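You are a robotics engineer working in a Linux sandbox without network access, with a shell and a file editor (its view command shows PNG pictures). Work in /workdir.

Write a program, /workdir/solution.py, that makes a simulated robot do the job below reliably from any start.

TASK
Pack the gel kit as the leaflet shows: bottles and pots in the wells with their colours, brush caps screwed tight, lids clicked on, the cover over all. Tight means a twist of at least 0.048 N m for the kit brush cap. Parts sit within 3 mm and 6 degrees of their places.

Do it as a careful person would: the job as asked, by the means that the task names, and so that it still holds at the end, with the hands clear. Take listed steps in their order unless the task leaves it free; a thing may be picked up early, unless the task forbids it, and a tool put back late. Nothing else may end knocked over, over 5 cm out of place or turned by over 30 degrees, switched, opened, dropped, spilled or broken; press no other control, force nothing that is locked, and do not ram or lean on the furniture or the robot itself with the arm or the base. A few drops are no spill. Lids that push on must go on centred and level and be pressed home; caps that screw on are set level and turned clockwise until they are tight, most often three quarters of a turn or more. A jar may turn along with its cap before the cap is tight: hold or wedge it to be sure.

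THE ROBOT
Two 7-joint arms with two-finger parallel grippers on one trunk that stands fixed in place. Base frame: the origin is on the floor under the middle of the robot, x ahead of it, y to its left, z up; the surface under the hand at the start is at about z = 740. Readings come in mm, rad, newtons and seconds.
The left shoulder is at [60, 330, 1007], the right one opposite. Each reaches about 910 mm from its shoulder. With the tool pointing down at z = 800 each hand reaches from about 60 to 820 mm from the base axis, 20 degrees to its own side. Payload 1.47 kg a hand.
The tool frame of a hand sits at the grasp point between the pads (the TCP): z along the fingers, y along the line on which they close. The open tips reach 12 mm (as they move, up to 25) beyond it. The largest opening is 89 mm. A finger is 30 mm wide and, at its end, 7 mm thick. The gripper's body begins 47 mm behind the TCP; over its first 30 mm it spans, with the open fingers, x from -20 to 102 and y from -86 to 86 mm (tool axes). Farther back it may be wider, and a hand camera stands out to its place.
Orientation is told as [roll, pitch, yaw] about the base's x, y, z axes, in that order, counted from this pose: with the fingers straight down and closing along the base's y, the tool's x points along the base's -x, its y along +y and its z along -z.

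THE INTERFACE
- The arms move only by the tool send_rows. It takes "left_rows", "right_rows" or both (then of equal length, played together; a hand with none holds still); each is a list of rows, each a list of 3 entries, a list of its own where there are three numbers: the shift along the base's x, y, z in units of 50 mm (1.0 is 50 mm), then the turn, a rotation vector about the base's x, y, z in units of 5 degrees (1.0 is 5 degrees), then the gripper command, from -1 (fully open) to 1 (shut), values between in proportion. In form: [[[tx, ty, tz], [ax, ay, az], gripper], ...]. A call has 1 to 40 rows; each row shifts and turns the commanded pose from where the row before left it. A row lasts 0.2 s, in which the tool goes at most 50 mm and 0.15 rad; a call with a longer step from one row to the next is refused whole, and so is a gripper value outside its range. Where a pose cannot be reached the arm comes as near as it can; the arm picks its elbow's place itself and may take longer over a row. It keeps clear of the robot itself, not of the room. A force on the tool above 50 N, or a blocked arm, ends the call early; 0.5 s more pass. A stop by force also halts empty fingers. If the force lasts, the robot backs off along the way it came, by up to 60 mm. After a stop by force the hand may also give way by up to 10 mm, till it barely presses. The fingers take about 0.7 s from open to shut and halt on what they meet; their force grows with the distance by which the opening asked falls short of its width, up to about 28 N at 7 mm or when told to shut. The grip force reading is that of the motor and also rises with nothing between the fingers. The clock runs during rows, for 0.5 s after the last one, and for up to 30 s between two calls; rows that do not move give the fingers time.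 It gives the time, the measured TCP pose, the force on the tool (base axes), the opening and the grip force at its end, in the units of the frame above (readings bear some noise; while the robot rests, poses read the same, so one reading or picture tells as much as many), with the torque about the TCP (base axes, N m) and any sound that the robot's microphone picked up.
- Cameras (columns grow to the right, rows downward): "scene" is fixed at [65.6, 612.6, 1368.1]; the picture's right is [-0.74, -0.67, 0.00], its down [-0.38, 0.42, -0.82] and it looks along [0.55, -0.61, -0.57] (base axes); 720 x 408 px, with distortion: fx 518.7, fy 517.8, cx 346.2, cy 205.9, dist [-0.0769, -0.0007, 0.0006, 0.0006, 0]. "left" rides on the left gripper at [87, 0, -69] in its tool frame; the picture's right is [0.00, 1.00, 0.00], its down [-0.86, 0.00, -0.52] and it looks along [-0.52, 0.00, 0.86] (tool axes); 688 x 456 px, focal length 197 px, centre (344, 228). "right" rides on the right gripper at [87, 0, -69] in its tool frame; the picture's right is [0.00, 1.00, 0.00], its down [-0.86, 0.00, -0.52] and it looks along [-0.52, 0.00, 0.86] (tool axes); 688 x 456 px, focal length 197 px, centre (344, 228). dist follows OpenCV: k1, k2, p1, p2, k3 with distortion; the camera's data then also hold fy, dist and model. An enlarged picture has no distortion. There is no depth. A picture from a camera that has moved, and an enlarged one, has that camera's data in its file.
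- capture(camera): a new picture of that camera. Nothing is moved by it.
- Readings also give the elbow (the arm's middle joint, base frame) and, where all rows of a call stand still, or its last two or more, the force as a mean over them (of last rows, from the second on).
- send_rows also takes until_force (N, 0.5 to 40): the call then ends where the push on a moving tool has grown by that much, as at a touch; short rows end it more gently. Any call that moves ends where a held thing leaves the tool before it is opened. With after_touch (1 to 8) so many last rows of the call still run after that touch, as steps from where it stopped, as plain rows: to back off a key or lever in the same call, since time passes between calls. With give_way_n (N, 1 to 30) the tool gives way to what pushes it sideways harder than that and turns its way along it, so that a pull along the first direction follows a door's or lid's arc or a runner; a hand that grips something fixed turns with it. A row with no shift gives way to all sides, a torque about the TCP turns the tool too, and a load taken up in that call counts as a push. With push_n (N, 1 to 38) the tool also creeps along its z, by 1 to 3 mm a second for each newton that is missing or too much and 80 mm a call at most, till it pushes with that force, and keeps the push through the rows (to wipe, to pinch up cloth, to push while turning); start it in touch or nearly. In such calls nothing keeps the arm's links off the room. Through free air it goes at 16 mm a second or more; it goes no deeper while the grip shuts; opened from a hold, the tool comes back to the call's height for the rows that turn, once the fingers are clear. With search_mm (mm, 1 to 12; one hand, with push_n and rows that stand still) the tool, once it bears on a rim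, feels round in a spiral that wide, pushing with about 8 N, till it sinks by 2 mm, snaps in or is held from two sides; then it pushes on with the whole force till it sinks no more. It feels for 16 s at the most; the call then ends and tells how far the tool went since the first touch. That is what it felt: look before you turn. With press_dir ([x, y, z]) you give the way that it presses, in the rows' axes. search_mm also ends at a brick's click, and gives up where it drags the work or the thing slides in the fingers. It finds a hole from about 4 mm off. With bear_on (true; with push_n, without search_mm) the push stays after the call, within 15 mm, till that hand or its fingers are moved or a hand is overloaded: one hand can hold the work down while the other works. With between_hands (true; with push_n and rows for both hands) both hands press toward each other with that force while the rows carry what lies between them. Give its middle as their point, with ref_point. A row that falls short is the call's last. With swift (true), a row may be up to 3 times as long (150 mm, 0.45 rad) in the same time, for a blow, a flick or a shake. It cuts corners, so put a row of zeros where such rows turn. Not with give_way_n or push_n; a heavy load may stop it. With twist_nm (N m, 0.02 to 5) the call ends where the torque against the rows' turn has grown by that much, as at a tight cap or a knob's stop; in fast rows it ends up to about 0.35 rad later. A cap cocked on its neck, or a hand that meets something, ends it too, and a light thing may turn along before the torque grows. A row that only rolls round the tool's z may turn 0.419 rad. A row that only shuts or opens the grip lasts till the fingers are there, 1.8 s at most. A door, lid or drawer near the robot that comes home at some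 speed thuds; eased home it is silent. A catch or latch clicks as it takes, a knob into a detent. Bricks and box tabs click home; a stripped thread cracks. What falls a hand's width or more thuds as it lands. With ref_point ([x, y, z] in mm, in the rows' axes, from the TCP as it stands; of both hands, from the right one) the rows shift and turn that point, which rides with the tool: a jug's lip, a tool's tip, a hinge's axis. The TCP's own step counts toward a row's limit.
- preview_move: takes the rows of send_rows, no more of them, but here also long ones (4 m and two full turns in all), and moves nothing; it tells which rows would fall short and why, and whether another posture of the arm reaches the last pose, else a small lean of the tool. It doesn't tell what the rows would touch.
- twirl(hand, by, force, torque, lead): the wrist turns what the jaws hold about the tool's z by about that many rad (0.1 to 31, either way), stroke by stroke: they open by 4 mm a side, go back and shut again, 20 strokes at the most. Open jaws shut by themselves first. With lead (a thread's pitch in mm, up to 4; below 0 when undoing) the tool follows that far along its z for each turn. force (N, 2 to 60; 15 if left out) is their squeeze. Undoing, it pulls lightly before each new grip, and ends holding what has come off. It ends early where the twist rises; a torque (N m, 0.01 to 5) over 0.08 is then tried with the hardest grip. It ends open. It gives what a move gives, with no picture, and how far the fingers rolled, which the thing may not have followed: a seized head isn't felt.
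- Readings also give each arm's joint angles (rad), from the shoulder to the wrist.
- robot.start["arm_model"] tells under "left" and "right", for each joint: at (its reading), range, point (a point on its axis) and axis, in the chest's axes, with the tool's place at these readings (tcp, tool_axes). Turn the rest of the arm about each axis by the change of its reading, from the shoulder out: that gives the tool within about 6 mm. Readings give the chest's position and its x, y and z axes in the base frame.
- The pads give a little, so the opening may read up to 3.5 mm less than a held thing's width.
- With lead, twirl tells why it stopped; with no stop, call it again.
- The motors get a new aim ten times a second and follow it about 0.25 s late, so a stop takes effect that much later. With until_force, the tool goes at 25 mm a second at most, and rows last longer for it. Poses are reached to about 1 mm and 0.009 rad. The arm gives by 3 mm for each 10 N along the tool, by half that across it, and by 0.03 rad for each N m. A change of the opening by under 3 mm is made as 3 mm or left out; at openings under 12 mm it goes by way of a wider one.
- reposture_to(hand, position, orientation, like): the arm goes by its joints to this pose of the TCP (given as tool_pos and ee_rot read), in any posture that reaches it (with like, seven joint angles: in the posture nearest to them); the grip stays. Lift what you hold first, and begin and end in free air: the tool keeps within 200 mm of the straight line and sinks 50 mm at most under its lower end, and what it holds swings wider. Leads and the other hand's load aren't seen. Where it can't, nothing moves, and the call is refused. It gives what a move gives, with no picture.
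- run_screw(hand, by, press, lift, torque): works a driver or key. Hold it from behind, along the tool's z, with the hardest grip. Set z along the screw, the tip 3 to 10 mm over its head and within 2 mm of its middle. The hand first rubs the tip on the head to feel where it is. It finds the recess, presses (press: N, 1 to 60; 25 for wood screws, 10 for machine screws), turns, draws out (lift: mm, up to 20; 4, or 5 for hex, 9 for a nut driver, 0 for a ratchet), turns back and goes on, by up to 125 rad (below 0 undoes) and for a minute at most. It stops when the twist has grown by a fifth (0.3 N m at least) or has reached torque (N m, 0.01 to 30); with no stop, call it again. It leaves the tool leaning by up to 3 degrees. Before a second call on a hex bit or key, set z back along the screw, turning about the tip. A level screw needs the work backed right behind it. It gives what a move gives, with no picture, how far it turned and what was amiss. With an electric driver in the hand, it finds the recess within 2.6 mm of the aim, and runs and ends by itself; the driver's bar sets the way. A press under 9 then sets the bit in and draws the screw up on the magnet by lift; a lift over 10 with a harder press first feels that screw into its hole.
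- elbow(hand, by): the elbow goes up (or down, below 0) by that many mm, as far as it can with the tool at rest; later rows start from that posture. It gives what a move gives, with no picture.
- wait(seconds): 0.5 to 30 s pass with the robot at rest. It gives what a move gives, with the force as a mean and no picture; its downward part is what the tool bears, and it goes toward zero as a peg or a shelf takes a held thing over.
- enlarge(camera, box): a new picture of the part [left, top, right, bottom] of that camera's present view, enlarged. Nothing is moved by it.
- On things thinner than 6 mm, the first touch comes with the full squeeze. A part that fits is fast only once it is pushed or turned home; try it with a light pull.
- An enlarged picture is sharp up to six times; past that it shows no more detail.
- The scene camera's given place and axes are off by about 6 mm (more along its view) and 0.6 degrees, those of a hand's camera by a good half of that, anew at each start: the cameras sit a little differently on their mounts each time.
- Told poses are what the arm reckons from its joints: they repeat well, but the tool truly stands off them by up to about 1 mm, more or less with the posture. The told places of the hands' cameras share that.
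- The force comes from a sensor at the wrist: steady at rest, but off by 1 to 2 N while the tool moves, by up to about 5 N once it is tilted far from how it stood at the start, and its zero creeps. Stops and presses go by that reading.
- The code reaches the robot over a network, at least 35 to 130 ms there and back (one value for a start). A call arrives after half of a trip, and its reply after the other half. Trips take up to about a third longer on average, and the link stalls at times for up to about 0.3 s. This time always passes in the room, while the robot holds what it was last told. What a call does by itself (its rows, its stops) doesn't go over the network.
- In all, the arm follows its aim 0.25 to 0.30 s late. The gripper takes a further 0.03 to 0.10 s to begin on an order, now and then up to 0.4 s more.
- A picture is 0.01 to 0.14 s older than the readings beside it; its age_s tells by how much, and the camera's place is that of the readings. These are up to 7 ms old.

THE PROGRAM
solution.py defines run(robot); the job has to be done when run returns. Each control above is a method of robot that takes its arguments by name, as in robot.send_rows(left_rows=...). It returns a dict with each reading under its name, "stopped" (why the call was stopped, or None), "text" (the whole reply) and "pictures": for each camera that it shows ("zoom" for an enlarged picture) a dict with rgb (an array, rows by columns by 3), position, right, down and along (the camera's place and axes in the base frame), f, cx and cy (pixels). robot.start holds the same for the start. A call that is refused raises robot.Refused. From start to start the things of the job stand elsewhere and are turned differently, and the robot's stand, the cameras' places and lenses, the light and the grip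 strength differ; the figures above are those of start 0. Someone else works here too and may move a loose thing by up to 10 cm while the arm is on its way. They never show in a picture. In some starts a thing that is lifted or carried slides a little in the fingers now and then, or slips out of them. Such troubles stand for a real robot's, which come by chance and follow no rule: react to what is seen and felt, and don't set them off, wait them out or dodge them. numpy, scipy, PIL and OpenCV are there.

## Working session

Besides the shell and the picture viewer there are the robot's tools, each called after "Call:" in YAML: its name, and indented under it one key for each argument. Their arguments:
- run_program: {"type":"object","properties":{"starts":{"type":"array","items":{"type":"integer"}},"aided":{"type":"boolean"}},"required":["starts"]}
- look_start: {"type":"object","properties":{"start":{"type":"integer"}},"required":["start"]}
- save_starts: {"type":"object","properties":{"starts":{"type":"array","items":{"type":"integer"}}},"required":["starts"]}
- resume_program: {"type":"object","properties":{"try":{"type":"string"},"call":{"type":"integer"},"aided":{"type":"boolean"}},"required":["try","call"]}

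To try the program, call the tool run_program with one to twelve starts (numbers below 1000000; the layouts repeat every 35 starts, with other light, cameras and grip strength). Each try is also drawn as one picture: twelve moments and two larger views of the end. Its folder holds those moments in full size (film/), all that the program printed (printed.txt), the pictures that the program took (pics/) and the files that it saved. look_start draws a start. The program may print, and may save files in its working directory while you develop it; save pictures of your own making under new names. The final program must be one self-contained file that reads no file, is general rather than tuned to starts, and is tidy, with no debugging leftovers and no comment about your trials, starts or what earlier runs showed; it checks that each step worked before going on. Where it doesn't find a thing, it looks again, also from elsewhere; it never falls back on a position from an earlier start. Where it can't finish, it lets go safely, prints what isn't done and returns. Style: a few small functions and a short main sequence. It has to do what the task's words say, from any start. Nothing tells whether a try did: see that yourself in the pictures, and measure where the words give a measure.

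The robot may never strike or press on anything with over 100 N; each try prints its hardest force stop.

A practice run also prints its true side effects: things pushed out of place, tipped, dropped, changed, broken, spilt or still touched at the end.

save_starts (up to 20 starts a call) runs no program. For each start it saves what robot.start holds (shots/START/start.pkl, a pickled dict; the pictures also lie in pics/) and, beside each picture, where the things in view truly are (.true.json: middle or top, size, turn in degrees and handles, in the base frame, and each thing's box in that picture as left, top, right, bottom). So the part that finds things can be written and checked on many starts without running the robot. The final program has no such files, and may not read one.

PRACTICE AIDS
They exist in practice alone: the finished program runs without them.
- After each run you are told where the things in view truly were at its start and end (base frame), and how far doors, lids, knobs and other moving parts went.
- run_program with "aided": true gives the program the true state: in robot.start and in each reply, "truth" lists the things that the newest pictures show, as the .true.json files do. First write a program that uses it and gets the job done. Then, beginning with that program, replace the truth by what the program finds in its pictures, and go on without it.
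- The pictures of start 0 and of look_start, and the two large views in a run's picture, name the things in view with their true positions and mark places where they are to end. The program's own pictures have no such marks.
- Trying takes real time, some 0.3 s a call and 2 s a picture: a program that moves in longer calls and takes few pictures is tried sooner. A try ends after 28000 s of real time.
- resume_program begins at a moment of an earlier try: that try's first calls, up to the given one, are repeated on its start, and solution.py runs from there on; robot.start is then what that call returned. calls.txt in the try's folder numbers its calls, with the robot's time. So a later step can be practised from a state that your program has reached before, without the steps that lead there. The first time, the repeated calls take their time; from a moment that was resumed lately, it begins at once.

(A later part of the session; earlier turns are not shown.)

```bash
cd /workdir; ls; wc -l src/*.py dev/*; cat src/a_geometry.py src/b_kit.py src/c_vision.py
```

```text
__pycache__
dev
pics
runs
shots
solution.py
src
start0
tmp
  134 src/a_geometry.py
  142 src/b_kit.py
  228 src/c_vision.py
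  157 src/d_hands.py
  116 src/e_routes.py
  164 src/f_find.py
  146 src/g_plan.py
  265 src/h_job.py
    5 dev/build.sh
   75 dev/collect.py
   43 dev/e1.py
   28 dev/e2.py
   29 dev/e3.py
   11 dev/ed.py
   98 dev/hook.py
   13 dev/ins.py
    4 dev/lg.sh
   78 dev/lib0.py
    4 dev/load.py
   14 dev/mont.py
    7 dev/mshots.py
   36 dev/pl.py
    4 dev/sb.sh
   29 dev/tr.py
   88 dev/vis0.py
 1918 total
"""Packs the gel kit with two arms, using the hand cameras and the wrist force sensors.

Lengths are in mm and angles in degrees. A pose is a 4 x 4 matrix in the base frame.
"""
from collections import Counter
from dataclasses import dataclass, field, replace
from functools import lru_cache
from itertools import islice, product

import cv2
import numpy as np
from numpy.linalg import inv, norm
from scipy.spatial.transform import Rotation

TABLE = 740.0
WELL_FLOOR = 12.0
TRAY_TOP = 26.6


class Setback(Exception):
    """A step did not work out and has to be planned anew."""


# ---------------------------------------------------------------- poses

def pose(at=(0, 0, 0), roll=0.0, pitch=0.0, yaw=0.0):
    (a, b, c), (d, e, f) = (wave(np.radians([roll, pitch, yaw])) for wave in (np.cos, np.sin))
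    return np.array([[c * b, c * e * d - f * a, c * e * a + f * d, at[0]],
                     [f * b, f * e * d + c * a, f * e * a - c * d, at[1]],
                     [-e, b * d, b * a, at[2]],
                     [0, 0, 0, 1]])


def apply(frame, points):
    return np.asarray(points, float) @ frame[:3, :3].T + frame[:3, 3]


def shifted(frame, by):
    return pose(by) @ frame


def raised(frame, by):
    return shifted(frame, (0, 0, by))


def moved(frame, by, turn):
    """The frame shifted, and turned about its own origin by a rotation vector in base axes."""
    result = shifted(frame, by)
    result[:3, :3] = cv2.Rodrigues(np.radians(np.asarray(turn, float)))[0] @ frame[:3, :3]
    return result


def difference(start, end):
    """The shift and the rotation vector that lead from one pose to another."""
    turn = Rotation.from_matrix(end[:3, :3] @ start[:3, :3].T).as_rotvec(degrees=True)
    return end[:3, 3] - start[:3, 3], turn


def first(option):
    return option[0]


def heading(vector):
    return np.degrees(np.arctan2(vector[1], vector[0]))


def grid(*axes):
    return np.stack(np.meshgrid(*axes, indexing="ij"), -1).reshape(-1, len(axes)).astype(float)


def spaced(low, high, step):
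    return np.linspace(low, high, int(np.ceil((high - low) / step)) + 1)


# ---------------------------------------------------------------- shapes

def ring(length, width, radius, z, centre=(0, 0)):
    """The corners of a level rectangle with rounded corners, counter-clockwise."""
    steps = 9 if radius > 6 else 4
    angle = np.radians(grid([0, 90, 180, 270], np.linspace(0, 90, steps)))
    quarter = np.sign([np.cos(angle[:, 0] + 0.8), np.sin(angle[:, 0] + 0.8)]).T
    flat = quarter * [length / 2 - radius, width / 2 - radius] + centre
    flat += radius * np.c_[np.cos(angle.sum(1)), np.sin(angle.sum(1))]
    return np.c_[flat, np.full(len(flat), z)]


def walk(loop, step):
    """Evenly spaced points along a closed line, and its direction at each."""
    legs = np.roll(loop, -1, 0) - loop
    lengths = norm(legs, axis=1)
    ends = np.cumsum(lengths)
    marks = np.arange(step / 2, ends[-1], step)
    leg = np.searchsorted(ends, marks)
    ways = legs[leg] / lengths[leg, None]
    return loop[leg] + ways * (marks - ends[leg] + lengths[leg])[:, None], ways


class Prism:
    """An upright prism with rounded corners and bevelled rims; a cylinder is one too."""

    def __init__(self, length, width, radius, bottom, top, bevel=0.0, top_bevel=0.0, centre=(0, 0)):
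        self.middle = np.array([*centre, (bottom + top) / 2])
        self.half = np.array([length, width, top - bottom]) / 2
        self.radius = radius
        levels = [(bevel, bottom), (0, bottom + bevel), (0, top - top_bevel), (top_bevel, top)]
        rings = [ring(length - 2 * inset, width - 2 * inset, max(radius - inset, 0), z, centre) for inset, z in levels]
        self.corners = np.unique(np.vstack(rings).round(3), axis=0)
        self.wall, self.face = rings[1], rings[3]

    def distance(self, points):
        """How far each point lies outside; negative inside."""
        out = np.abs(points - self.middle) - self.half
        x, y = out[..., 0] + self.radius, out[..., 1] + self.radius
        side = np.hypot(x.clip(0), y.clip(0)) + np.maximum(x, y).clip(None, 0) - self.radius
        return np.hypot(side.clip(0), out[..., 2].clip(0)) + np.maximum(side, out[..., 2]).clip(None, 0)

    def blocks(self, points, eye):
        """Whether the box around the prism stands between each point and the eye."""
        ways = eye - points + 1e-9
        near, far = ((self.middle + side * self.half - points) / ways for side in (-1, 1))
        return np.minimum(near, far).max(1).clip(0.005) < np.maximum(near, far).min(1).clip(None, 1)

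    def skin(self):
        """Points spread over the surface."""
        step = max(4.0, norm(self.half) / 14)
        low, high = self.middle - self.half, self.middle + self.half
        rim = walk(self.wall, step)[0]
        sides = [np.c_[rim[:, :2], np.full(len(rim), z)] for z in spaced(low[2], high[2], step)]
        ends = grid(spaced(low[0], high[0], step), spaced(low[1], high[1], step), [low[2], high[2]])
        return np.vstack(sides + [ends[self.distance(ends) < 0.1]])


def cylinder(diameter, *rest):
    return Prism(diameter, diameter, diameter / 2, *rest)


# ---------------------------------------------------------------- the kit

@dataclass(eq=False)
class Grip:
    """Where the pads may hold a part, in its own frame.

    The tips stay by the margin above the ledge, a height on the part; the width gives a little when squeezed.
    """
    axis: np.ndarray
    width: float
    middle: tuple
    half: tuple
    cost: float = 0.0
    ledge: float = 0.0
    margin: float = 2.4
    give: float = 3.6
    skews: tuple = (0,)


@dataclass(eq=False)
class Kind:
    """A shape, the ways it can rest (each with the span of yaw that looks different), its symmetries and grips."""
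    pieces: list
    stances: list
    twins: list = field(default_factory=list)
    grips: list = field(default_factory=list)
    unseen: list = field(default_factory=list)
    rims: list = field(default_factory=list)
    fineness: int = 11

    def __post_init__(self):
        self.skin = np.vstack([piece.skin() for piece in self.pieces + self.unseen])
        self.size = norm(self.pieces[0].half)

    def foot(self, where):
        """The height of the lowest point in that pose."""
        return apply(where, self.skin)[:, 2].min()


@dataclass(eq=False)
class Thing:
    kind: Kind
    colour: str
    pose: np.ndarray = None
    seat: "Seat" = None
    label_known: bool = False

    @property
    def middle(self):
        return apply(self.pose, self.kind.pieces[0].middle)


@dataclass(eq=False)
class Seat:
    """A place in the tray's frame; a part sinks by the depth to get there, and may stop short by the play."""
    name: str
    kind: Kind
    colour: str
    pose: np.ndarray
    depth: float = TRAY_TOP - WELL_FLOOR
    play: float = 5.0


def turns(count):
    return [pose(yaw=360 * step / count) for step in range(count)]


def grips(count, *spec, **options):
    return [Grip(turn[:3, 1], *spec, **options) for turn in turns(count)]


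def lying(height):
    return pose((0, 0, height), pitch=90)


def inverted(height):
    return pose((0, 0, height), pitch=180)


UPRIGHT = pose()
BOTTLE = Kind([Prism(25.7, 25.7, 5, 0, 29.7, 0.6, 1.3), cylinder(11.2, 29.7, 40)],
              [(UPRIGHT, 90), (lying(13), 360)], turns(1), grips(4, 26, (0, 0, 19), (6, 6, 8)),
              rims=[ring(8.2, 8.2, 4.1, 39.3), ring(24.6, 24.6, 4.5, 29.5)])
CAP = Kind([cylinder(17.1, 0, 34, 0, 0.8), cylinder(4.4, -14, 0), cylinder(4.8, -25, -14, 1.2)],
           [(lying(8.6), 360), (inverted(34), 0)], turns(24),
           grips(24, 17.1, (0, 0, 19), (2, 2, 13), skews=(0, -20, 20, -40, 40)))
POT = Kind([cylinder(31.8, 0, 24, 1, 1), cylinder(27.8, 24, 30, 0, 1)],
           [(UPRIGHT, 0), (lying(15.9), 360), (inverted(30), 0)], turns(24), grips(24, 31.8, (0, 0, 17), (2, 2, 6.5)))
LID = Kind([cylinder(34, 0, 11, 0, 1)],
           [(UPRIGHT, 0), (lying(17), 360), (inverted(11), 0)], turns(24), grips(24, 34, (0, 0, 5), (2, 2, 5)))
BLOCK = Kind([Prism(24, 24, 1, -27.3, 27.3)], [(pose((0, 0, 27.3)), 90), (lying(12), 180)],
             [turn @ flip for turn in turns(4) for flip in (UPRIGHT, inverted(0))],
             grips(4, 24, (0, 0, 0), (6, 6, 25), give=6.8))
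BOARD = Kind([Prism(80, 26, 5.5, -2, 2)],
             [(pose((0, 0, height), roll=roll), 180) for height, roll in ((17, 90), (13, 90), (2, 0), (14, 0))],
             [turn @ flip for turn in turns(2) for flip in (UPRIGHT, inverted(0))],
             [Grip(np.array([0, 0, side]), 4, (0, 0, 0), (9, 12, 0), give=2.5) for side in (1, -1)]
             + [Grip(np.array([side, 0, 0]), 80, (0, edge, 0), (0, 3, 1.5), cost=6, margin=0.3)
                for side, edge in product((1, -1), (5, -5))], fineness=32)
COVER = Kind([Prism(50, 12, 2, 76, 92, 0, 1)], [(UPRIGHT, 180)], turns(2),
             grips(2, 12, (0, 0, 84), (12, 0, 7), ledge=76)
             + [Grip(np.array([side, 0, 0]), 50, (0, 0, 84), (0, 4, 7), cost=4, ledge=76) for side in (1, -1)],
             [Prism(204, 134, 0, 0, 76)])
RACK = Kind([Prism(212, 40, 3, 0, 12)], [(UPRIGHT, 180)])
REST = Kind([Prism(170, 44, 3, 0, 32)], [(UPRIGHT, 180)])
LEAFLET = Kind([Prism(297, 420, 0, -2, 0, centre=(148.5, 0))], [(pose((0, 0, 2), pitch=-60), 360)],
               unseen=[Prism(170, 420, 0, -130, -2, centre=(85, 0))])
TRAY = Kind([Prism(126, 196, 5, WELL_FLOOR, TRAY_TOP)], [(UPRIGHT, 360)], unseen=[Prism(140, 210, 5, 0, WELL_FLOOR)])

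BOTTLE_WELLS = {"red": (40, 72), "pink": (40, 24), "purple": (40, -24), "teal": (40, -72)}
POT_WELLS = {"gold": (-6, 72), "silver": (-6, 24), "blue": (-6, -24)}
BLOCK_WELL = (-6, -72)
SLOTS = {"left": (-48, 47), "right": (-48, -47)}
HOLES = ([ring(27.3, 27.3, 0, TRAY_TOP, at) for at in BOTTLE_WELLS.values()]
         + [ring(33.2, 33.2, 16.6, TRAY_TOP, at) for at in POT_WELLS.values()]
         + [ring(25.4, 25.4, 0, TRAY_TOP, BLOCK_WELL)] + [ring(5.3, 81.4, 0, TRAY_TOP, at) for at in SLOTS.values()])
TRAY_EDGES = [np.vstack(part) for part in zip(*(walk(loop, 4) for loop in HOLES + [TRAY.pieces[0].face[::-1]]))]

BOTTLE_SEATS = [Seat(f"{colour} bottle", BOTTLE, colour, pose((*at, WELL_FLOOR))) for colour, at in BOTTLE_WELLS.items()]
CAP_SEATS = [Seat(f"cap on the {colour} bottle", CAP, "white", pose((*at, 46.5)), 31, 8)
             for colour, at in BOTTLE_WELLS.items()]
POT_SEATS = [Seat(f"{colour} pot", POT, colour, pose((*at, WELL_FLOOR))) for colour, at in POT_WELLS.items()]
LID_SEATS = [Seat(f"lid on the {colour} pot", LID, "black", pose((*at, 36.5)), 6, 3.5) for colour, at in POT_WELLS.items()]
TOOL_SEATS = [Seat(f"{side} emery board", BOARD, "rose", pose((*at, WELL_FLOOR + 13), roll=90, yaw=90))
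              for side, at in SLOTS.items()] + [Seat("buffing block", BLOCK, "peach", pose((*BLOCK_WELL, WELL_FLOOR + 27.3)))]
COVER_SEATS = [Seat("cover", COVER, "gold", pose((0, 0, WELL_FLOOR), yaw=90))]
SEATS = BOTTLE_SEATS + CAP_SEATS + POT_SEATS + LID_SEATS + TOOL_SEATS + COVER_SEATS
FIXTURES = [(RACK, "wood"), (REST, "wood")]

# Each colour is a stretch of (log red/green, log blue/green), counted from the tray's top, and a tolerance.
COLOURS = {
    "red": ((0.8, 0.12), (2.2, 0.2), 0.16), "pink": ((0.42, 0.26), (0.66, 0.37), 0.07),
    "purple": ((0.29, 0.54), (0.52, 1.05), 0.12), "teal": ((-0.4, 0.12), (-1.9, 0.14), 0.12),
    "blue": ((-0.2, 0.57), (-0.7, 0.86), 0.15), "gold": ((0.2, -0.45), (0.21, -1.1), 0.12),
    "peach": ((0.15, -0.06), (0.28, -0.13), 0.045), "wood": ((0.16, -0.22), (0.24, -0.31), 0.06),
    "rose": ((0.24, 0.2), (0.33, 0.19), 0.05), "paper": ((-0.04, 0.06), (0.02, 0.05), 0.05),
    "silver": ((-0.07, 0.15), (0.01, 0.13), 0.045), "white": ((-0.06, 0.13), (0.02, 0.07), 0.05),
    "black": ((-0.06, 0.14), (0.02, 0.12), 0.055), "ivory": ((-0.01, -0.01), (0.01, 0.01), 0.05),
}
BRIGHTNESS = {"black": (-9, -0.45), "silver": (-0.8, 9), "white": (-0.5, 9), "paper": (-0.6, 9)}


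# ---------------------------------------------------------------- pictures

class View:
    """One picture, the camera that took it, and the solids that may hide things in it."""

    def __init__(self, picture, mount_error=np.eye(4), white=(0, 0), solids=()):
        axes = np.c_[picture["right"], picture["down"], picture["along"]]
        self.told = pose(picture["position"])
        self.told[:3, :3] = Rotation.from_matrix(axes).as_matrix()
        self.camera = self.told @ mount_error
        self.eye = self.camera[:3, 3]
        self.focal, self.centre = picture["f"], np.array([picture["cx"], picture["cy"]]) - 0.5
        self.image = cv2.GaussianBlur(picture["rgb"].astype("f4"), (0, 0), 1.0)
        self.white, self.solids, self.maps = white, list(solids), {}

    def pixels(self, points):
        local = apply(inv(self.camera), points)
        return local[..., :2] / local[..., 2:].clip(1) * self.focal + self.centre

    def point_at(self, pixel, z):
        ray = self.camera[:3, :3] @ np.append((pixel - self.centre) / self.focal, 1)
        return self.eye + ray * (z - self.eye[2]) / min(ray[2], -0.05)

    def scale(self, point):
        """Pixels per mm at that point."""
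        return self.focal / max(apply(inv(self.camera), point)[2], 20)

    def shows(self, points, solids=()):
        pixels = self.pixels(points)
        seen = ((pixels > 3) & (pixels < np.array(self.image.shape[1::-1]) - 4)).all(1)
        for frame, prism in self.solids + list(solids) if seen.any() else ():
            back = inv(frame)
            seen &= ~prism.blocks(apply(back, points), apply(back, self.eye))
        return seen

    def tint(self):
        """Per pixel of the halved picture: log red/green, log blue/green and log brightness against the usual one."""
        if "tint" not in self.maps:
            red, green, blue = np.log(self.image[::2, ::2] + 4).transpose(2, 0, 1)
            light = (red + green + blue) / 3
            self.maps["tint"] = red - green, blue - green, light - np.percentile(light[::2, ::2], 60)
        return self.maps["tint"]

    def likeness(self, colour):
        """Per pixel of the halved picture, from 0 to 1, how well it has that colour."""
        if colour not in self.maps:
            start, end, tolerance = COLOURS[colour]
            red, blue, light = self.tint()
            red, blue = red - float(self.white[0] + start[0]), blue - float(self.white[1] + start[1])
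            x, y = end[0] - start[0], end[1] - start[1]
            along = ((red * x + blue * y) / (x * x + y * y)).clip(0, 1)
            darkest, lightest = BRIGHTNESS.get(colour, (-9, 9))
            miss = np.hypot(red - along * x, blue - along * y) / tolerance + abs(light - light.clip(darkest, lightest)) * 5
            self.maps[colour] = 1 / (1 + miss ** 4)
        return self.maps[colour]

    def edges(self, level):
        """Per pixel of the picture shrunk by 2 ** level and for eight directions, from 0 to 255, how clear an edge it is."""
        if level not in self.maps:
            small = cv2.resize(self.image, None, fx=0.5 ** level, fy=0.5 ** level, interpolation=cv2.INTER_AREA)
            small = np.log(cv2.GaussianBlur(small, (0, 0), 0.6) + 25)
            small += 1.5 * (small - small.mean(2, keepdims=True))
            right, down = (cv2.Sobel(small, -1, x, 1 - x, scale=1 / 8) for x in (1, 0))
            across = np.stack([norm(right * float(np.cos(a)) + down * float(np.sin(a)), axis=2)
                               for a in np.arange(8) * np.pi / 8], -1)
            across = (across - np.roll(across, 4, 2)).clip(0)
            across = (across - cv2.GaussianBlur(across, (0, 0), 3)).clip(0)
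            self.maps[level] = (255 * cv2.GaussianBlur(np.tanh(across / 0.02), (0, 0), 0.7)).astype("u1")
        return self.maps[level]


def sample(image, pixels):
    pixels = np.atleast_2d(pixels).astype("f4").reshape(len(pixels), -1, 2)
    return cv2.remap(image, pixels, None, cv2.INTER_LINEAR, borderMode=cv2.BORDER_REPLICATE)


def solids_of(things):
    return [(thing.pose, piece) for thing in things for piece in thing.kind.pieces]


def outline(view, kind, where):
    """Points, in the thing's own frame, on the edges that the view should show, and the edges' directions."""
    if kind is TRAY:
        return TRAY_EDGES
    eye, found = apply(inv(where), view.eye), []
    loops = [piece.corners[cv2.convexHull(view.pixels(apply(where, piece.corners)).astype("f4"), returnPoints=False)[:, 0]]
             for piece in kind.pieces]
    for loop in loops + [rim for rim in kind.rims if eye[2] > rim[0, 2] + 10]:
        points, ways = walk(loop, kind.size / kind.fineness)
        free = np.ones(len(points), bool)
        for piece in kind.pieces:
            if piece.distance(loop).max() > 0.1:
                free &= ~piece.blocks(points, eye)
        found.append((points[free], ways[free]))
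    return [np.vstack(part) for part in zip(*found)]


def normals(view, where, points, ways):
    along = view.pixels(apply(where, points + 0.1 * ways)) - view.pixels(apply(where, points))
    return along[:, ::-1] * [-1, 1] / (norm(along, axis=1, keepdims=True) + 1e-9)


def search(views, thing, guesses, reach, step, solids=(), plane=np.eye(3)[:2]):
    """Slides each guessed pose about in the plane. Gives the best match of outline and colour: (score, pose)."""
    kind, best = thing.kind, (0.0, guesses[0])
    offsets = grid(*[np.arange(-(reach // step), reach // step + 1) * step] * 2) @ plane
    body = kind.pieces[0]
    for guess in guesses:
        total, weight = np.zeros(len(offsets)), 0.4
        for view in views:
            points, ways = outline(view, kind, guess)
            seen = view.shows(apply(guess, points), solids)
            if seen.mean() < 0.4:
                continue
            points, ways = points[seen], ways[seen]
            normal = normals(view, guess, points, ways)
            direction = np.rint(np.arctan2(normal[:, 1], normal[:, 0]) * 8 / np.pi).astype(int) % 8
            level = int(np.clip(np.rint(np.log2(step * view.scale(guess[:3, 3]) / 1.7)), 0, 4))
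            edges = view.edges(level)
            at = ((view.pixels(apply(guess, points) + offsets[:, None]) + 0.5) / 2 ** level).astype(int)
            at = at.clip(0, np.array(edges.shape[1::-1]) - 1)
            rarity = (np.bincount(direction)[direction] + len(direction) / 16) ** -0.5
            edge = edges[at[..., 1], at[..., 0], direction] @ (rarity / rarity.sum() / 255)
            rim = points[body.distance(points) < 0.1][::2] - body.middle
            inner, outer = (sample(view.likeness(thing.colour), view.pixels(
                apply(guess, body.middle + np.vstack([rim * share for share in shares] + [[0, 0, 0]])) + offsets[:, None]
            ) / 2).mean(1) for shares in ((0.4, 0.8), (1.35,)))
            total += seen.mean() * edge * (0.25 + 0.75 * (inner * 1.3).clip(0, 1)) * (1 - 0.5 * outer)
            weight += seen.mean()
        if total.max() / weight > best[0]:
            best = total.max() / weight, shifted(guess, offsets[total.argmax()])
    return best


def match_edges(view, kind, where, reach, solids):
    """The outline's points that have an edge nearby, that edge's pixels and normals, and how many were looked for."""
    points, ways = outline(view, kind, where)
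    seen = view.shows(apply(where, points), solids)
    points, ways = points[seen], ways[seen]
    if not len(points):
        return points, points[:, :2], points[:, :2], 0
    pixels, normal = view.pixels(apply(where, points)), normals(view, where, points, ways)
    steps = np.arange(-reach - 1.5, reach + 1.6, 0.5)
    lines = pixels[:, None] + steps[:, None] * normal[:, None]
    profile = sum(sample(view.image, lines + side * normal[:, None, ::-1] * [1, -1]) for side in (-2, 0, 2)) / 3
    slope = profile[:, 2:] - profile[:, :-2]
    slope = slope.sum(2).clip(0) / 1.7 if kind is TRAY else norm(slope, axis=2)
    before, here, after, steps = slope[:, :-2], slope[:, 1:-1], slope[:, 2:], steps[2:-2]
    merit = (here >= after) * (here > before) * (here > 1.5) * np.sqrt(here) * np.exp(-0.5 * (steps / reach) ** 2)
    pick = np.arange(len(points)), merit.argmax(1)
    offset = steps[pick[1]] + 0.25 * (before - after)[pick] / (before - 2 * here + after)[pick].clip(None, -1e-6)
    found = merit[pick] > 0
    return points[found], (pixels + offset[:, None] * normal)[found], normal[found], len(points)


def refine(views, kind, place, spread, reach, solids=()):
    """Fits the parameters of place(view, parameters), a pose, so that the outline lies on the pictures' edges.

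    The spread tells how far from zero each is expected, the reach how many pixels off an edge may be.
    Gives the parameters and the share of the outline that found its edge.
    """
    spread, values = np.array(spread, float), np.zeros(len(spread))
    for span in [*np.geomspace(max(reach, 3), 2.5, 3 + int(reach / 5)), 2.5]:
        matches = [match_edges(view, kind, place(view, values), span, solids) for view in views]

        def misses(trial):
            return np.concatenate([((view.pixels(apply(place(view, trial), points)) - hits) * normal).sum(1)
                                   for view, (points, hits, normal, _) in zip(views, matches)])

        miss = misses(values)
        slopes = np.stack([misses(values + nudge) - miss for nudge in 0.01 * np.eye(len(values))], 1) / 0.01
        change = np.zeros(len(values))
        for _ in range(5):
            weighted = slopes.T * 0.2 / (1 + ((miss + slopes @ change) / (span / 2.5)) ** 2) ** 2
            change = -np.linalg.solve(weighted @ slopes + np.diag(spread ** -2), weighted @ miss + values / spread ** 2)
        values = values + change
    return values, (abs(misses(values)) < 1.5).sum() / max(sum(match[3] for match in matches), 15)


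def adjust(views, kind, guess, spread, reach, solids=(), axes=np.eye(3)):
    """Refines a pose by shifts along and turns about the given axes; the reach is in mm. Gives (share, pose)."""
    centre = pose(kind.pieces[0].middle)

    def place(_, values):
        return moved(guess @ centre, axes @ values[:3], axes @ values[3:]) @ inv(centre)

    reach *= max(view.scale(guess[:3, 3]) for view in views)
    values, share = refine(views, kind, place, np.clip(spread, 1e-3, None), reach, solids)
    return share, place(None, values)


def spot_tray(view, step=3):
    """The tray's rough pose, by matching its pattern of wells with the picture seen from above: (score, pose)."""
    def detail(image):
        return cv2.GaussianBlur(image, (0, 0), 0.7) - cv2.GaussianBlur(image, (0, 0), 4)

    places = grid(np.arange(150, 1000, step), np.arange(-500, 500, step), [TABLE + TRAY_TOP])
    places = places.reshape(len(np.unique(places[:, 0])), -1, 3)
    above = detail(np.log(sample(view.image[..., 1], view.pixels(places)) + 15))
    best, half = (0.0, None), 114 // step
    for yaw in range(-180, 180, 4):
        pattern = np.full((2 * half + 1,) * 2, 0.6, "f4")
        for loop, shade in [(TRAY.unseen[0].face, 0), (TRAY.pieces[0].face, 1)] + [(hole, 0.2) for hole in HOLES]:
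            corners = (apply(pose(yaw=yaw), loop)[:, 1::-1] / step + half) * 16
            cv2.fillConvexPoly(pattern, corners.astype("i4"), shade, shift=4)
        _, score, _, (column, row) = cv2.minMaxLoc(cv2.matchTemplate(above, detail(pattern), cv2.TM_CCOEFF_NORMED))
        if score > best[0]:
            best = score, pose((*places[row + half, column + half, :2], TABLE), yaw=yaw)
    return best


def blobs(views, thing, z):
    """Places at that height where the pictures show a patch of the thing's colour, the clearest first."""
    found = []
    for view in views:
        size = np.sort(thing.kind.pieces[0].half)[1:].mean() * view.scale(view.point_at(view.centre, z)) / 4
        likeness = cv2.resize(view.likeness(thing.colour), None, fx=0.5, fy=0.5, interpolation=cv2.INTER_AREA)
        patch = cv2.GaussianBlur(likeness, (0, 0), 0.6 * size) - 0.7 * cv2.GaussianBlur(likeness, (0, 0), 1.5 * size)
        peaks = (patch == cv2.dilate(patch, np.ones((5, 5)))) & (patch > 0.05)
        found += [(patch[row, column], view.point_at(np.array([column, row]) * 4 + 1.5, z))
                  for row, column in np.argwhere(peaks)]
    places = []
    for _, place in sorted(found, key=lambda blob: -blob[0]):
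        if all(norm(place - other) > 0.5 * thing.kind.size for other in places):
            places.append(place)
    return places
```

```bash
cd /workdir; cat src/d_hands.py src/e_routes.py src/f_find.py
```

```text
# ---------------------------------------------------------------- the hands

DOWN = pose(pitch=180)
MOUNT = pose((86.62, 0, -69.97), pitch=-31.1) @ pose(yaw=90)
WIDE_OPEN = 88.7
UPPER_ARM, FOREARM, WRIST_OFFSET, WRIST_HEIGHT = 297.7, 351.1, 76, 247
HAND_BODY = [Prism(50, 86, 5, -80, -47), Prism(86, 96, 30, -220, -77), Prism(34, 56, 3, -128, -62, centre=(-41, 0)),
             Prism(49, 40, 3, -103, -52, centre=(86.5, 0)), Prism(90, 40, 3, -135, -80, centre=(65, 0)),
             cylinder(242, -295, -200)]


def tool_pose(at, pitch, yaw):
    """The hand pointing down; a positive pitch lifts the camera's side."""
    return pose(at, 0, pitch, yaw) @ DOWN


def fingertip(opening):
    """How far the tips stand beyond the TCP."""
    return np.sqrt(55 ** 2 - (opening / 2 - 9) ** 2) - 29.6


@lru_cache(None)
def fingers(opening):
    """The pads, the fingers behind them and their links."""
    tip, inner = fingertip(opening), min(opening, 34) / 2
    parts = [(30, opening / 2, opening / 2 + 7.5, tip - 20, tip), (30, opening / 2, opening / 2 + 14, tip - 48, tip - 20),
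             (24, inner, opening / 2 + 42, -100, tip - 48)]
    return [Prism(width, far - near, 0, back, front, centre=(0, side * (near + far) / 2))
            for width, near, far, back, front in parts for side in (1, -1)]


class Hand:
    """One arm with its gripper and camera. The load is the thing it holds, the hold that thing's pose in the tool frame."""

    def __init__(self, robot, side):
        self.robot, self.side, self.sign = robot, side, 1 if side == "left" else -1
        self.shoulder = np.array([60, 330 * self.sign, 1007.0])
        self.home, self.home_joints = tool_pose((300, 450 * self.sign, 1020), 20, 180), None
        self.opening, self.heard = WIDE_OPEN, ""
        self.load, self.hold = None, None
        self.mount_error, self.white, self.awkward = np.eye(4), (0, 0), []
        self.read(robot.start)

    def read(self, reply):
        told = {name: reply[f"{self.side}_{name}"] for name in ("tool_pos", "ee_rot", "finger_gap", "joint angles")}
        self.pose = pose(told["tool_pos"], *np.degrees(told["ee_rot"])) @ DOWN
        self.gap, self.joints = told["finger_gap"], np.array(told["joint angles"])
        self.force, self.torque = (np.array(reply[f"{self.side}_{name}"]) for name in ("force", "torque"))
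        self.heard += "".join(line for line in reply.get("text", "").splitlines() if line.startswith("heard"))

    def bearing(self, point):
        return heading(point - self.shoulder)

    def angles(self, tool):
        """Roll, pitch and yaw, the yaw on the turn of the wrist that has the camera pointing away from the shoulder."""
        x, y, z = tool[2, :3] * [-1, 1, -1]
        bearing = self.bearing(tool[:3, 3])
        return heading((z, y)), heading((np.hypot(y, z), -x)), bearing + (heading(-tool[:3, 0]) - bearing) % 360

    def wrist(self, tool):
        """The wrist's place, counted from the shoulder."""
        back = tool[:3, 3] - WRIST_HEIGHT * tool[:3, 2] - self.shoulder
        across = back - (back @ tool[:3, 2]) * tool[:3, 2]
        return back - WRIST_OFFSET * across / (norm(across) + 1e-6)

    def slack(self, tool):
        """How much farther the arm could stretch."""
        return UPPER_ARM + FOREARM - norm(self.wrist(tool))

    def bend(self, tool):
        """From 0 to 1, how far the tool is from the forearm's line and from the side where the wrist flips over."""
        wrist = self.wrist(tool)
        at_wrist = np.arccos(np.clip((FOREARM ** 2 + wrist @ wrist - UPPER_ARM ** 2) / (2 * FOREARM * norm(wrist)), -1, 1))
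        droop = np.degrees(at_wrist - np.arcsin(wrist[2] / norm(wrist))) + 13
        _, aside, up = tool[:3, 2] @ pose(pitch=droop, yaw=heading(wrist))[:3, :3]
        return np.hypot(aside, min(up, 0))

    def strain(self, tool):
        """How uneasy a pose is for this arm; infinite where it can't be taken."""
        roll, pitch, yaw = self.angles(tool)
        place, slack = tool[:3, 3], self.slack(tool)
        twist = yaw - self.bearing(place) - 180
        if not 8 < slack < 480 or abs(twist) > 145 or abs(roll) > 15 or not -42 < pitch < 72:
            return np.inf
        cramped = max(slack - 380, 0) / 30 + max(-place[1] * self.sign, 0) / 120
        failed = sum(norm(place - other[:3, 3]) < 90 and norm((tool - other)[:3, :3]) < 0.6 for other in self.awkward)
        return ((twist / 100) ** 4 + abs(twist) / 200 + abs(pitch) / 20 + max(35 - slack, 0) / 15
                + max(0.45 - self.bend(tool), 0) * 7 + cramped + 3 * failed)

    def drawn_in(self, tool):
        """The pose brought toward the shoulder as far as the arm's reach demands."""
        inward = (self.shoulder - tool[:3, 3]) * [1, 1, 0]
        for _ in range(5):
            tool = shifted(tool, inward / norm(inward) * max(7 - self.slack(tool), 0))
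        return tool

    def path(self, stops, step=28, turn=7):
        """Poses from the present one through the stops."""
        marks = [np.r_[tool[:3, 3], self.angles(tool)] for tool in [self.pose, *stops]]
        poses = [self.pose]
        for start, end in zip(marks, marks[1:]):
            count = int(max(norm((end - start)[:3]) / step, norm((end - start)[3:]) / turn)) + 1
            poses += [pose(mark[:3], *mark[3:]) @ DOWN for mark in np.linspace(start, end, count + 1)[1:]]
        return poses

    def rows(self, path):
        steps = [difference(start, end) for start, end in zip(path, path[1:])]
        return {f"{self.side}_rows": [[(by / 50).tolist(), (turn / 5).tolist(), float(1 - 2 * self.opening / WIDE_OPEN)]
                                      for by, turn in steps]}

    def can_follow(self, path):
        sparse = path[:-1:len(path) // 40 + 1] + path[-1:]
        return "fall short" not in self.robot.preview_move(**self.rows(sparse))["text"]

    def follow(self, path, **guard):
        """Moves along the path; tells whether it got to the end without being stopped."""
        for first in range(0, len(path) - 1, 40):
            reply = self.robot.send_rows(**self.rows(path[first:first + 41]), **guard)
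            self.read(reply)
            if self.load and self.gap < self.opening + 1.2:
                self.load = None
                raise Setback("the part slipped out of the fingers")
            if reply["stopped"]:
                return False
        return True

    def go(self, *stops):
        if not self.follow(self.path(stops)):
            raise Setback("the hand was stopped on its way")

    def lower(self, by, step=2.0, force=3.0):
        """Goes straight down until it touches something; tells whether it did."""
        return not self.follow([raised(self.pose, -depth) for depth in spaced(0, by, step)], until_force=force)

    def grip(self, opening):
        self.load, self.opening = None, float(np.clip(opening, 0, WIDE_OPEN))
        self.follow([self.pose] * 2)

    def unwind(self):
        """Rolls the wrist away from its stop."""
        way = np.sign(self.robot.start["arm_model"][self.side]["axis"][6][2])
        self.follow([self.pose @ pose(yaw=yaw) for yaw in np.linspace(0, 0.8 * way * np.degrees(self.joints[6]), 21)])

    def view(self, target, half):
        """An enlarged picture that reaches about that far above and below the target."""
        whole = self.robot.start["pictures"][self.side]
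        size = np.array(whole["rgb"].shape[1::-1])
        x, y, depth = apply(inv(self.pose @ MOUNT @ self.mount_error), target)
        reach = np.clip(half * whole["f"] / max(depth, 20), size[1] / 12, size[1] / 2) * size / size[1]
        middle = np.clip(np.array([x, y]) / max(depth, 20) * whole["f"] + size / 2, reach, size - reach)
        box = [int(edge) for edge in np.rint(np.r_[middle - reach, middle + reach])]
        view = View(self.robot.enlarge(camera=self.side, box=box)["pictures"]["zoom"], self.mount_error, self.white)
        self.pose = view.told @ inv(MOUNT)
        view.solids = [(self.pose, piece) for piece in fingers(round(self.gap))]
        return view


# ---------------------------------------------------------------- getting about

CRUISE = TABLE + 110
MARGIN = 2.0


class Bench:
    """The hands and all that is known to stand on the table."""

    def __init__(self, robot):
        self.hands = [Hand(robot, "left"), Hand(robot, "right")]
        self.tray, self.leaflet = Thing(TRAY, "ivory"), Thing(LEAFLET, "paper")
        self.parts, self.done, self.screwed, self.sweeps = [], [], Counter(), 0

    def things(self, *others):
        """All whose place is known, apart from the given ones."""
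        return [thing for thing in [self.tray, self.leaflet, *self.parts] if thing.pose is not None and thing not in others]

    def obstacles(self, *others):
        return np.vstack([np.zeros((0, 3))] + [apply(thing.pose, thing.kind.skin) for thing in self.things(*others)])

    def move_tray(self, to):
        for part in self.parts:
            if part.seat:
                part.pose = to @ inv(self.tray.pose) @ part.pose
        self.tray.pose = to

    def floor(self, point):
        """The height of the tray's top or of the table at that place."""
        level = apply(inv(self.tray.pose), point) * [1, 1, 0] + TRAY.pieces[0].middle
        return TABLE + TRAY_TOP * (TRAY.pieces[0].distance(level) < 0)


def clearance(obstacles, frame, pieces):
    """The least distance from the pieces, set in that frame, to the obstacles and the table."""
    near = apply(inv(frame), obstacles[norm(obstacles - frame[:3, 3], axis=1) < 340])
    return min(min(piece.distance(near).min(initial=99), apply(frame, piece.corners)[:, 2].min() - TABLE + 1)
               for piece in pieces)


def hand_clearance(obstacles, tool, opening):
    return clearance(obstacles, tool, fingers(round(opening)) + HAND_BODY)


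def route(bench, hand, goal):
    """A free path to the goal: up, across and down again, drawn back toward the robot where need be."""
    obstacles = bench.obstacles(hand.load)
    carried = hand.load.kind.pieces + hand.load.kind.unseen if hand.load else []
    hanging = norm(apply(hand.hold, hand.load.kind.skin)[:, 2:], axis=1).max() if hand.load else 30

    def room(tool):
        return min([hand_clearance(obstacles, tool, hand.gap)] + [clearance(obstacles, tool @ hand.hold, [piece]) for piece in carried])

    least = min(8, room(hand.pose) - 1, room(goal) - 1)
    for back, higher in product((0, 100, 200), (0, 60, 140)):
        tops = [raised(tool, max(CRUISE + hanging + higher - tool[2, 3], 0)) for tool in (hand.pose, goal)]
        detour = [shifted(top, (-np.clip(top[0, 3] - 300, 0, back), 0, 0)) for top in tops if back]
        path = [hand.pose] + [hand.drawn_in(tool) for tool in hand.path([tops[0], *detour, tops[1], goal])[1:-1]] + [goal]
        if all(room(tool) > least for tool in path):
            return path
    raise Setback("there is no free way for the hand")


def park(bench, hand):
    """Takes the hand to its home at the side, and sets the arm's joints right if they have wandered."""
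    if norm(hand.pose - hand.home) > 10:
        hand.follow(route(bench, hand, hand.home))
    if hand.home_joints is None:
        hand.home_joints = hand.joints
    if abs(hand.joints - hand.home_joints).max() > 1.2:
        hand.read(hand.robot.reposture_to(hand=hand.side, position=hand.home[:3, 3].tolist(), like=hand.home_joints.tolist(),
                                          orientation=[0, np.radians(20), np.pi]))


def travel(bench, hand, goal, then=0):
    """Takes the hand to the goal, from where it can still go down by so much. The other hand stands aside."""
    park(bench, bench.hands[hand is bench.hands[0]])
    for _ in range(2):
        path = route(bench, hand, goal)
        if hand.can_follow(path + [raised(goal, -then)]):
            if hand.follow(path) and norm(hand.pose - goal) < 6:
                return
            break
        park(bench, hand)
    hand.awkward.append(goal)
    raise Setback("the arm can't get there")


def easiest(bench, options, opening):
    """Of the options (hand, tool pose, cost), the easiest one that has room: (hand, tool pose)."""
    obstacles = bench.obstacles()
    for cost, hand, tool in sorted(((cost + hand.strain(tool), hand, tool) for hand, tool, cost in options), key=first):
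        if cost < np.inf and hand_clearance(obstacles, tool, opening) > MARGIN:
            return hand, tool
    raise Setback("no hand has room there")


def look(bench, hands, target, eyes, half, twist=0):
    """A picture of the target, from the easiest of the eyes (counted from the target) or from as near to one as can be."""
    def options():
        for hand, eye, back, pitch, turn in product(hands, eyes, range(0, 300, 60), range(0, 51, 10), range(-90, 91, 30)):
            bearing = hand.bearing(target)
            tool = tool_pose((0, 0, 0), pitch, bearing + 180 + turn)
            tool[:3, 3] = target + eye - back * pose(yaw=bearing)[:3, 0] - apply(tool, MOUNT[:3, 3])
            x, y, depth = apply(inv(tool @ MOUNT), target)
            askew = np.hypot(heading((depth, x)) / 2, heading((depth, y)) + 16) / max(35 - heading((depth, half)), 6)
            if askew < 1.7:
                yield hand, tool, 1.5 * askew ** 2 + back / 25 + abs(turn - twist) / 30

    hand, tool = easiest(bench, options(), WIDE_OPEN)
    travel(bench, hand, tool)
    if hand.opening < WIDE_OPEN:
        hand.grip(WIDE_OPEN)
    return hand.view(target, half)


# ---------------------------------------------------------------- finding things

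def find_tray(bench, hand):
    """Looks over the table from several places until the tray shows, and notes its rough pose."""
    for ahead, aside in product((580, 460, 700), (0, 200, -200)):
        score, place = spot_tray(look(bench, [hand], np.array([ahead, aside, TABLE]), [(-60, 40 * hand.sign, 460)], 260))
        if score > 0.35:
            return bench.move_tray(place)
    raise Setback("the tray is nowhere to be seen")


def find_leaflet(bench, views):
    """The leaflet stands behind the tray and is the one tall thing that the hands have to keep off."""
    guesses = [bench.tray.pose @ pose((220, 0, 0), yaw=yaw) @ LEAFLET.stances[0][0] for yaw in range(-15, 16, 3)]
    place = search(views, bench.leaflet, guesses, 160, 10)[1]
    bench.leaflet.pose = adjust(views, LEAFLET, place, (20, 20, 0, 0, 0, 3), 12)[1]


def calibrate(bench, hand):
    """Learns how the camera sits on its mount, and the tray's exact pose, from three pictures of the tray."""
    tray = bench.tray.pose
    views = [look(bench, [hand], bench.tray.middle, [(x, y, 240)], 100, twist)
             for x, y, twist in ((0, -30, -60), (-70, 30 * hand.sign, 0), (0, 30, 60))]

    def error(values):
        return pose(values[4:7], *values[7:10]) @ np.diag([1, 1, 1 + values[10] / 100, 1])

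    def place(view, values):
        return view.told @ inv(view.told @ error(values)) @ tray @ pose(values[:3], yaw=values[3])

    values, share = refine(views, TRAY, place, (15, 15, 0.5, 3, 5, 5, 5, 0.7, 0.7, 0.7, 0.5), 30)
    if share < 0.6:
        raise Setback("the tray's pictures don't agree")
    bench.move_tray(tray @ pose((*values[:2], 0), yaw=values[3]))
    strip = apply(place(views[1], values), grid([-33], spaced(-85, 85, 5), [TRAY_TOP]))
    hand.white = [np.median(sample(tint, views[1].pixels(strip) / 2)) for tint in views[1].tint()[:2]]
    hand.mount_error = error(values)


def fit(views, thing, guess, reach, solids):
    """Refines the pose of a thing that rests on level ground: (merit, pose)."""
    share, place = adjust(views, thing.kind, guess, (3, 3, 0, 0, 0, 8), reach, solids)
    return share * search(views, thing, [place], 1, 1, solids)[0], place


def turned(thing, yaws):
    centre = pose(thing.middle)
    return [centre @ pose(yaw=yaw) @ inv(centre) @ thing.pose for yaw in yaws]


def refind(views, thing, yaws, reach, step, solids=()):
    """The best fit of the thing where it was last seen or nearby: (merit, pose)."""
    nearby = search(views, thing, turned(thing, yaws), reach, step, solids)[1]
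    return max((fit(views, thing, guess, step + 1, solids) for guess in (thing.pose, nearby)), key=first)


def could_lie(bench, views, place, floor):
    """Whether that place is on the given floor, off the leaflet and in view."""
    off_leaflet = LEAFLET.pieces[0].distance(apply(inv(bench.leaflet.pose), place))
    return (150 < place[0] < 1000 and abs(place[1]) < 700 and bench.floor(place) == floor and off_leaflet > 20
            and any(view.shows(place[None], solids_of(bench.things()))[0] for view in views))


def sightings(bench, views, thing, upset):
    """Every place where the pictures may show such a thing: (merit, thing). An upset one may lie any way up."""
    kind, solids, step = thing.kind, solids_of(bench.things()), max(2.5, thing.kind.size / 20)
    ways = product(enumerate(kind.stances), (TABLE, TABLE + TRAY_TOP)) if upset else [((0, kind.stances[0]), TABLE)]
    for (rank, (stance, span)), floor in ways:
        middle = apply(stance, kind.pieces[0].middle)
        places = (place for place in blobs(views, thing, floor + middle[2]) if could_lie(bench, views, place, floor))
        for place in islice(places, 14 if floor == TABLE else 4):
            near = [view for view in views if view.shows(place[None])[0]]
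            guesses = [pose(place, yaw=yaw) @ pose(-middle) @ stance
                       for yaw in np.arange(0, max(span, 1), np.clip(300 / kind.size, 5, 15))]
            rough = search(near, thing, guesses, max(5 * step, kind.size / 2), step, solids)[1]
            merit, found = fit(near, thing, rough, 1.2 * step, solids)
            yield merit * (0.85 if rank else 1), Thing(kind, thing.colour, found)


def overlap(one, other):
    if {one.kind, other.kind} == {RACK, BOARD} or one.seat and other.seat:
        return False
    return norm(one.middle - other.middle) < 10 or any(
        b.kind.pieces[0].distance(apply(inv(b.pose) @ a.pose, a.kind.skin)).min() < -1.9 for a, b in ((one, other), (other, one)))


def identify(bench, found, least):
    """Adds the best set of sightings that don't overlap to the packed parts; tells whether nothing is missing."""
    wanted = Counter([(seat.kind, seat.colour) for seat in SEATS if seat not in bench.done] + FIXTURES)
    for merit, thing in sorted(found, key=first, reverse=True):
        if merit > least and wanted[thing.kind, thing.colour] and not any(overlap(thing, part) for part in bench.parts):
            wanted[thing.kind, thing.colour] -= 1
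            bench.parts.append(thing)
    return not any(wanted[seat.kind, seat.colour] for seat in SEATS)


def sweep(bench):
    """Pictures of the whole table, from other places each time."""
    views, shift = [], 45 * np.array([np.sin(2 * bench.sweeps), np.sin(5 * bench.sweeps), 0])
    bench.sweeps += 1
    for hand in bench.hands:
        for ahead, aside in ((-150, 110), (20, 110), (190, 110), (190, 370), (20, 370), (-150, 370)):
            target = bench.tray.pose[:3, 3] + [ahead, aside * hand.sign, 0] + shift
            views.append(look(bench, [hand], target, [(0, 0, 420)], 190))
    return views


def survey(bench, seat=None):
    """Finds all things anew. After a setback at a seat, its part may sit there already, and any may be upset."""
    found, packed = [], [part for part in bench.parts if part.seat in bench.done]
    for again, least in enumerate((0.2, 0.2, 0.08)):
        views = sweep(bench)
        bench.parts = list(packed)
        if seat:
            bench.move_tray(refind(views, bench.tray, range(-30, 31, 5), 110, 5)[1])
            part = Thing(seat.kind, seat.colour, bench.tray.pose @ seat.pose, seat)
            merit, place = fit(views, part, part.pose, 2.5, solids_of(bench.things()))
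            found += [(merit, part)] if merit > 0.15 and norm(place - part.pose) < 3 else []
        find_leaflet(bench, views)
        for kind, colour in dict.fromkeys([(s.kind, s.colour) for s in SEATS if s not in bench.done] + FIXTURES):
            found += sightings(bench, views, Thing(kind, colour), (seat or again) and len(kind.stances) > 1)
        if identify(bench, found, least):
            return


def confirm(bench, view, thing, reach=12):
    """Makes sure by a close picture that the thing is about where it was thought to be, and notes its exact pose."""
    merit, place = refind([view], thing, (0, -7, 7), reach, 1.5, solids_of(bench.things(thing)))
    if merit < 0.1:
        raise Setback("a part is not where it was seen")
    thing.pose = place


def label_signs(view, bottle):
    """For each side of the bottle, how much of its colour is missing at the label's height; nan where it can't be seen."""
    def colourfulness(points):
        return norm([np.median(sample(tint, view.pixels(points) / 2)) - white for tint, white in zip(view.tint(), view.white)])

    signs = np.full(4, np.nan)
    for side, turn in enumerate(turns(4)):
        face = bottle.pose @ turn
        towards = apply(inv(face), view.eye) - [-13, 0, 19]
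        label, glass = (apply(face, grid([-13], spaced(-7, 7, 1), spaced(low, high, 1))) for low, high in ((16, 22), (5, 10)))
        if -towards[0] / norm(towards) > 0.2 and view.shows(label).all():
            signs[side] = 1 - colourfulness(label) / colourfulness(glass)
    return signs


def find_label(bench, bottle):
    """Looks at the bottle's corners until the label shows or three sides are bare; turns its pose so the label is at -x."""
    signs = np.full(4, np.nan)
    for _ in range(4):
        unknown = np.isnan(signs)
        corners = [side for side in range(4) if unknown[side] or unknown[(side + 1) % 4]]
        eyes = [(bottle.pose @ turns(4)[side])[:3, :3] @ [-85, -85, 200] for side in corners]
        view = look(bench, bench.hands, bottle.middle, eyes, 45)
        confirm(bench, view, bottle)
        signs = np.fmax(signs, label_signs(view, bottle))
        if (signs > 0.4).any() or np.isnan(signs).sum() <= 1:
            bottle.pose, bottle.label_known = bottle.pose @ turns(4)[np.nan_to_num(signs, nan=0.4).argmax()], True
            return
    raise Setback("the bottle's label can't be seen")
```

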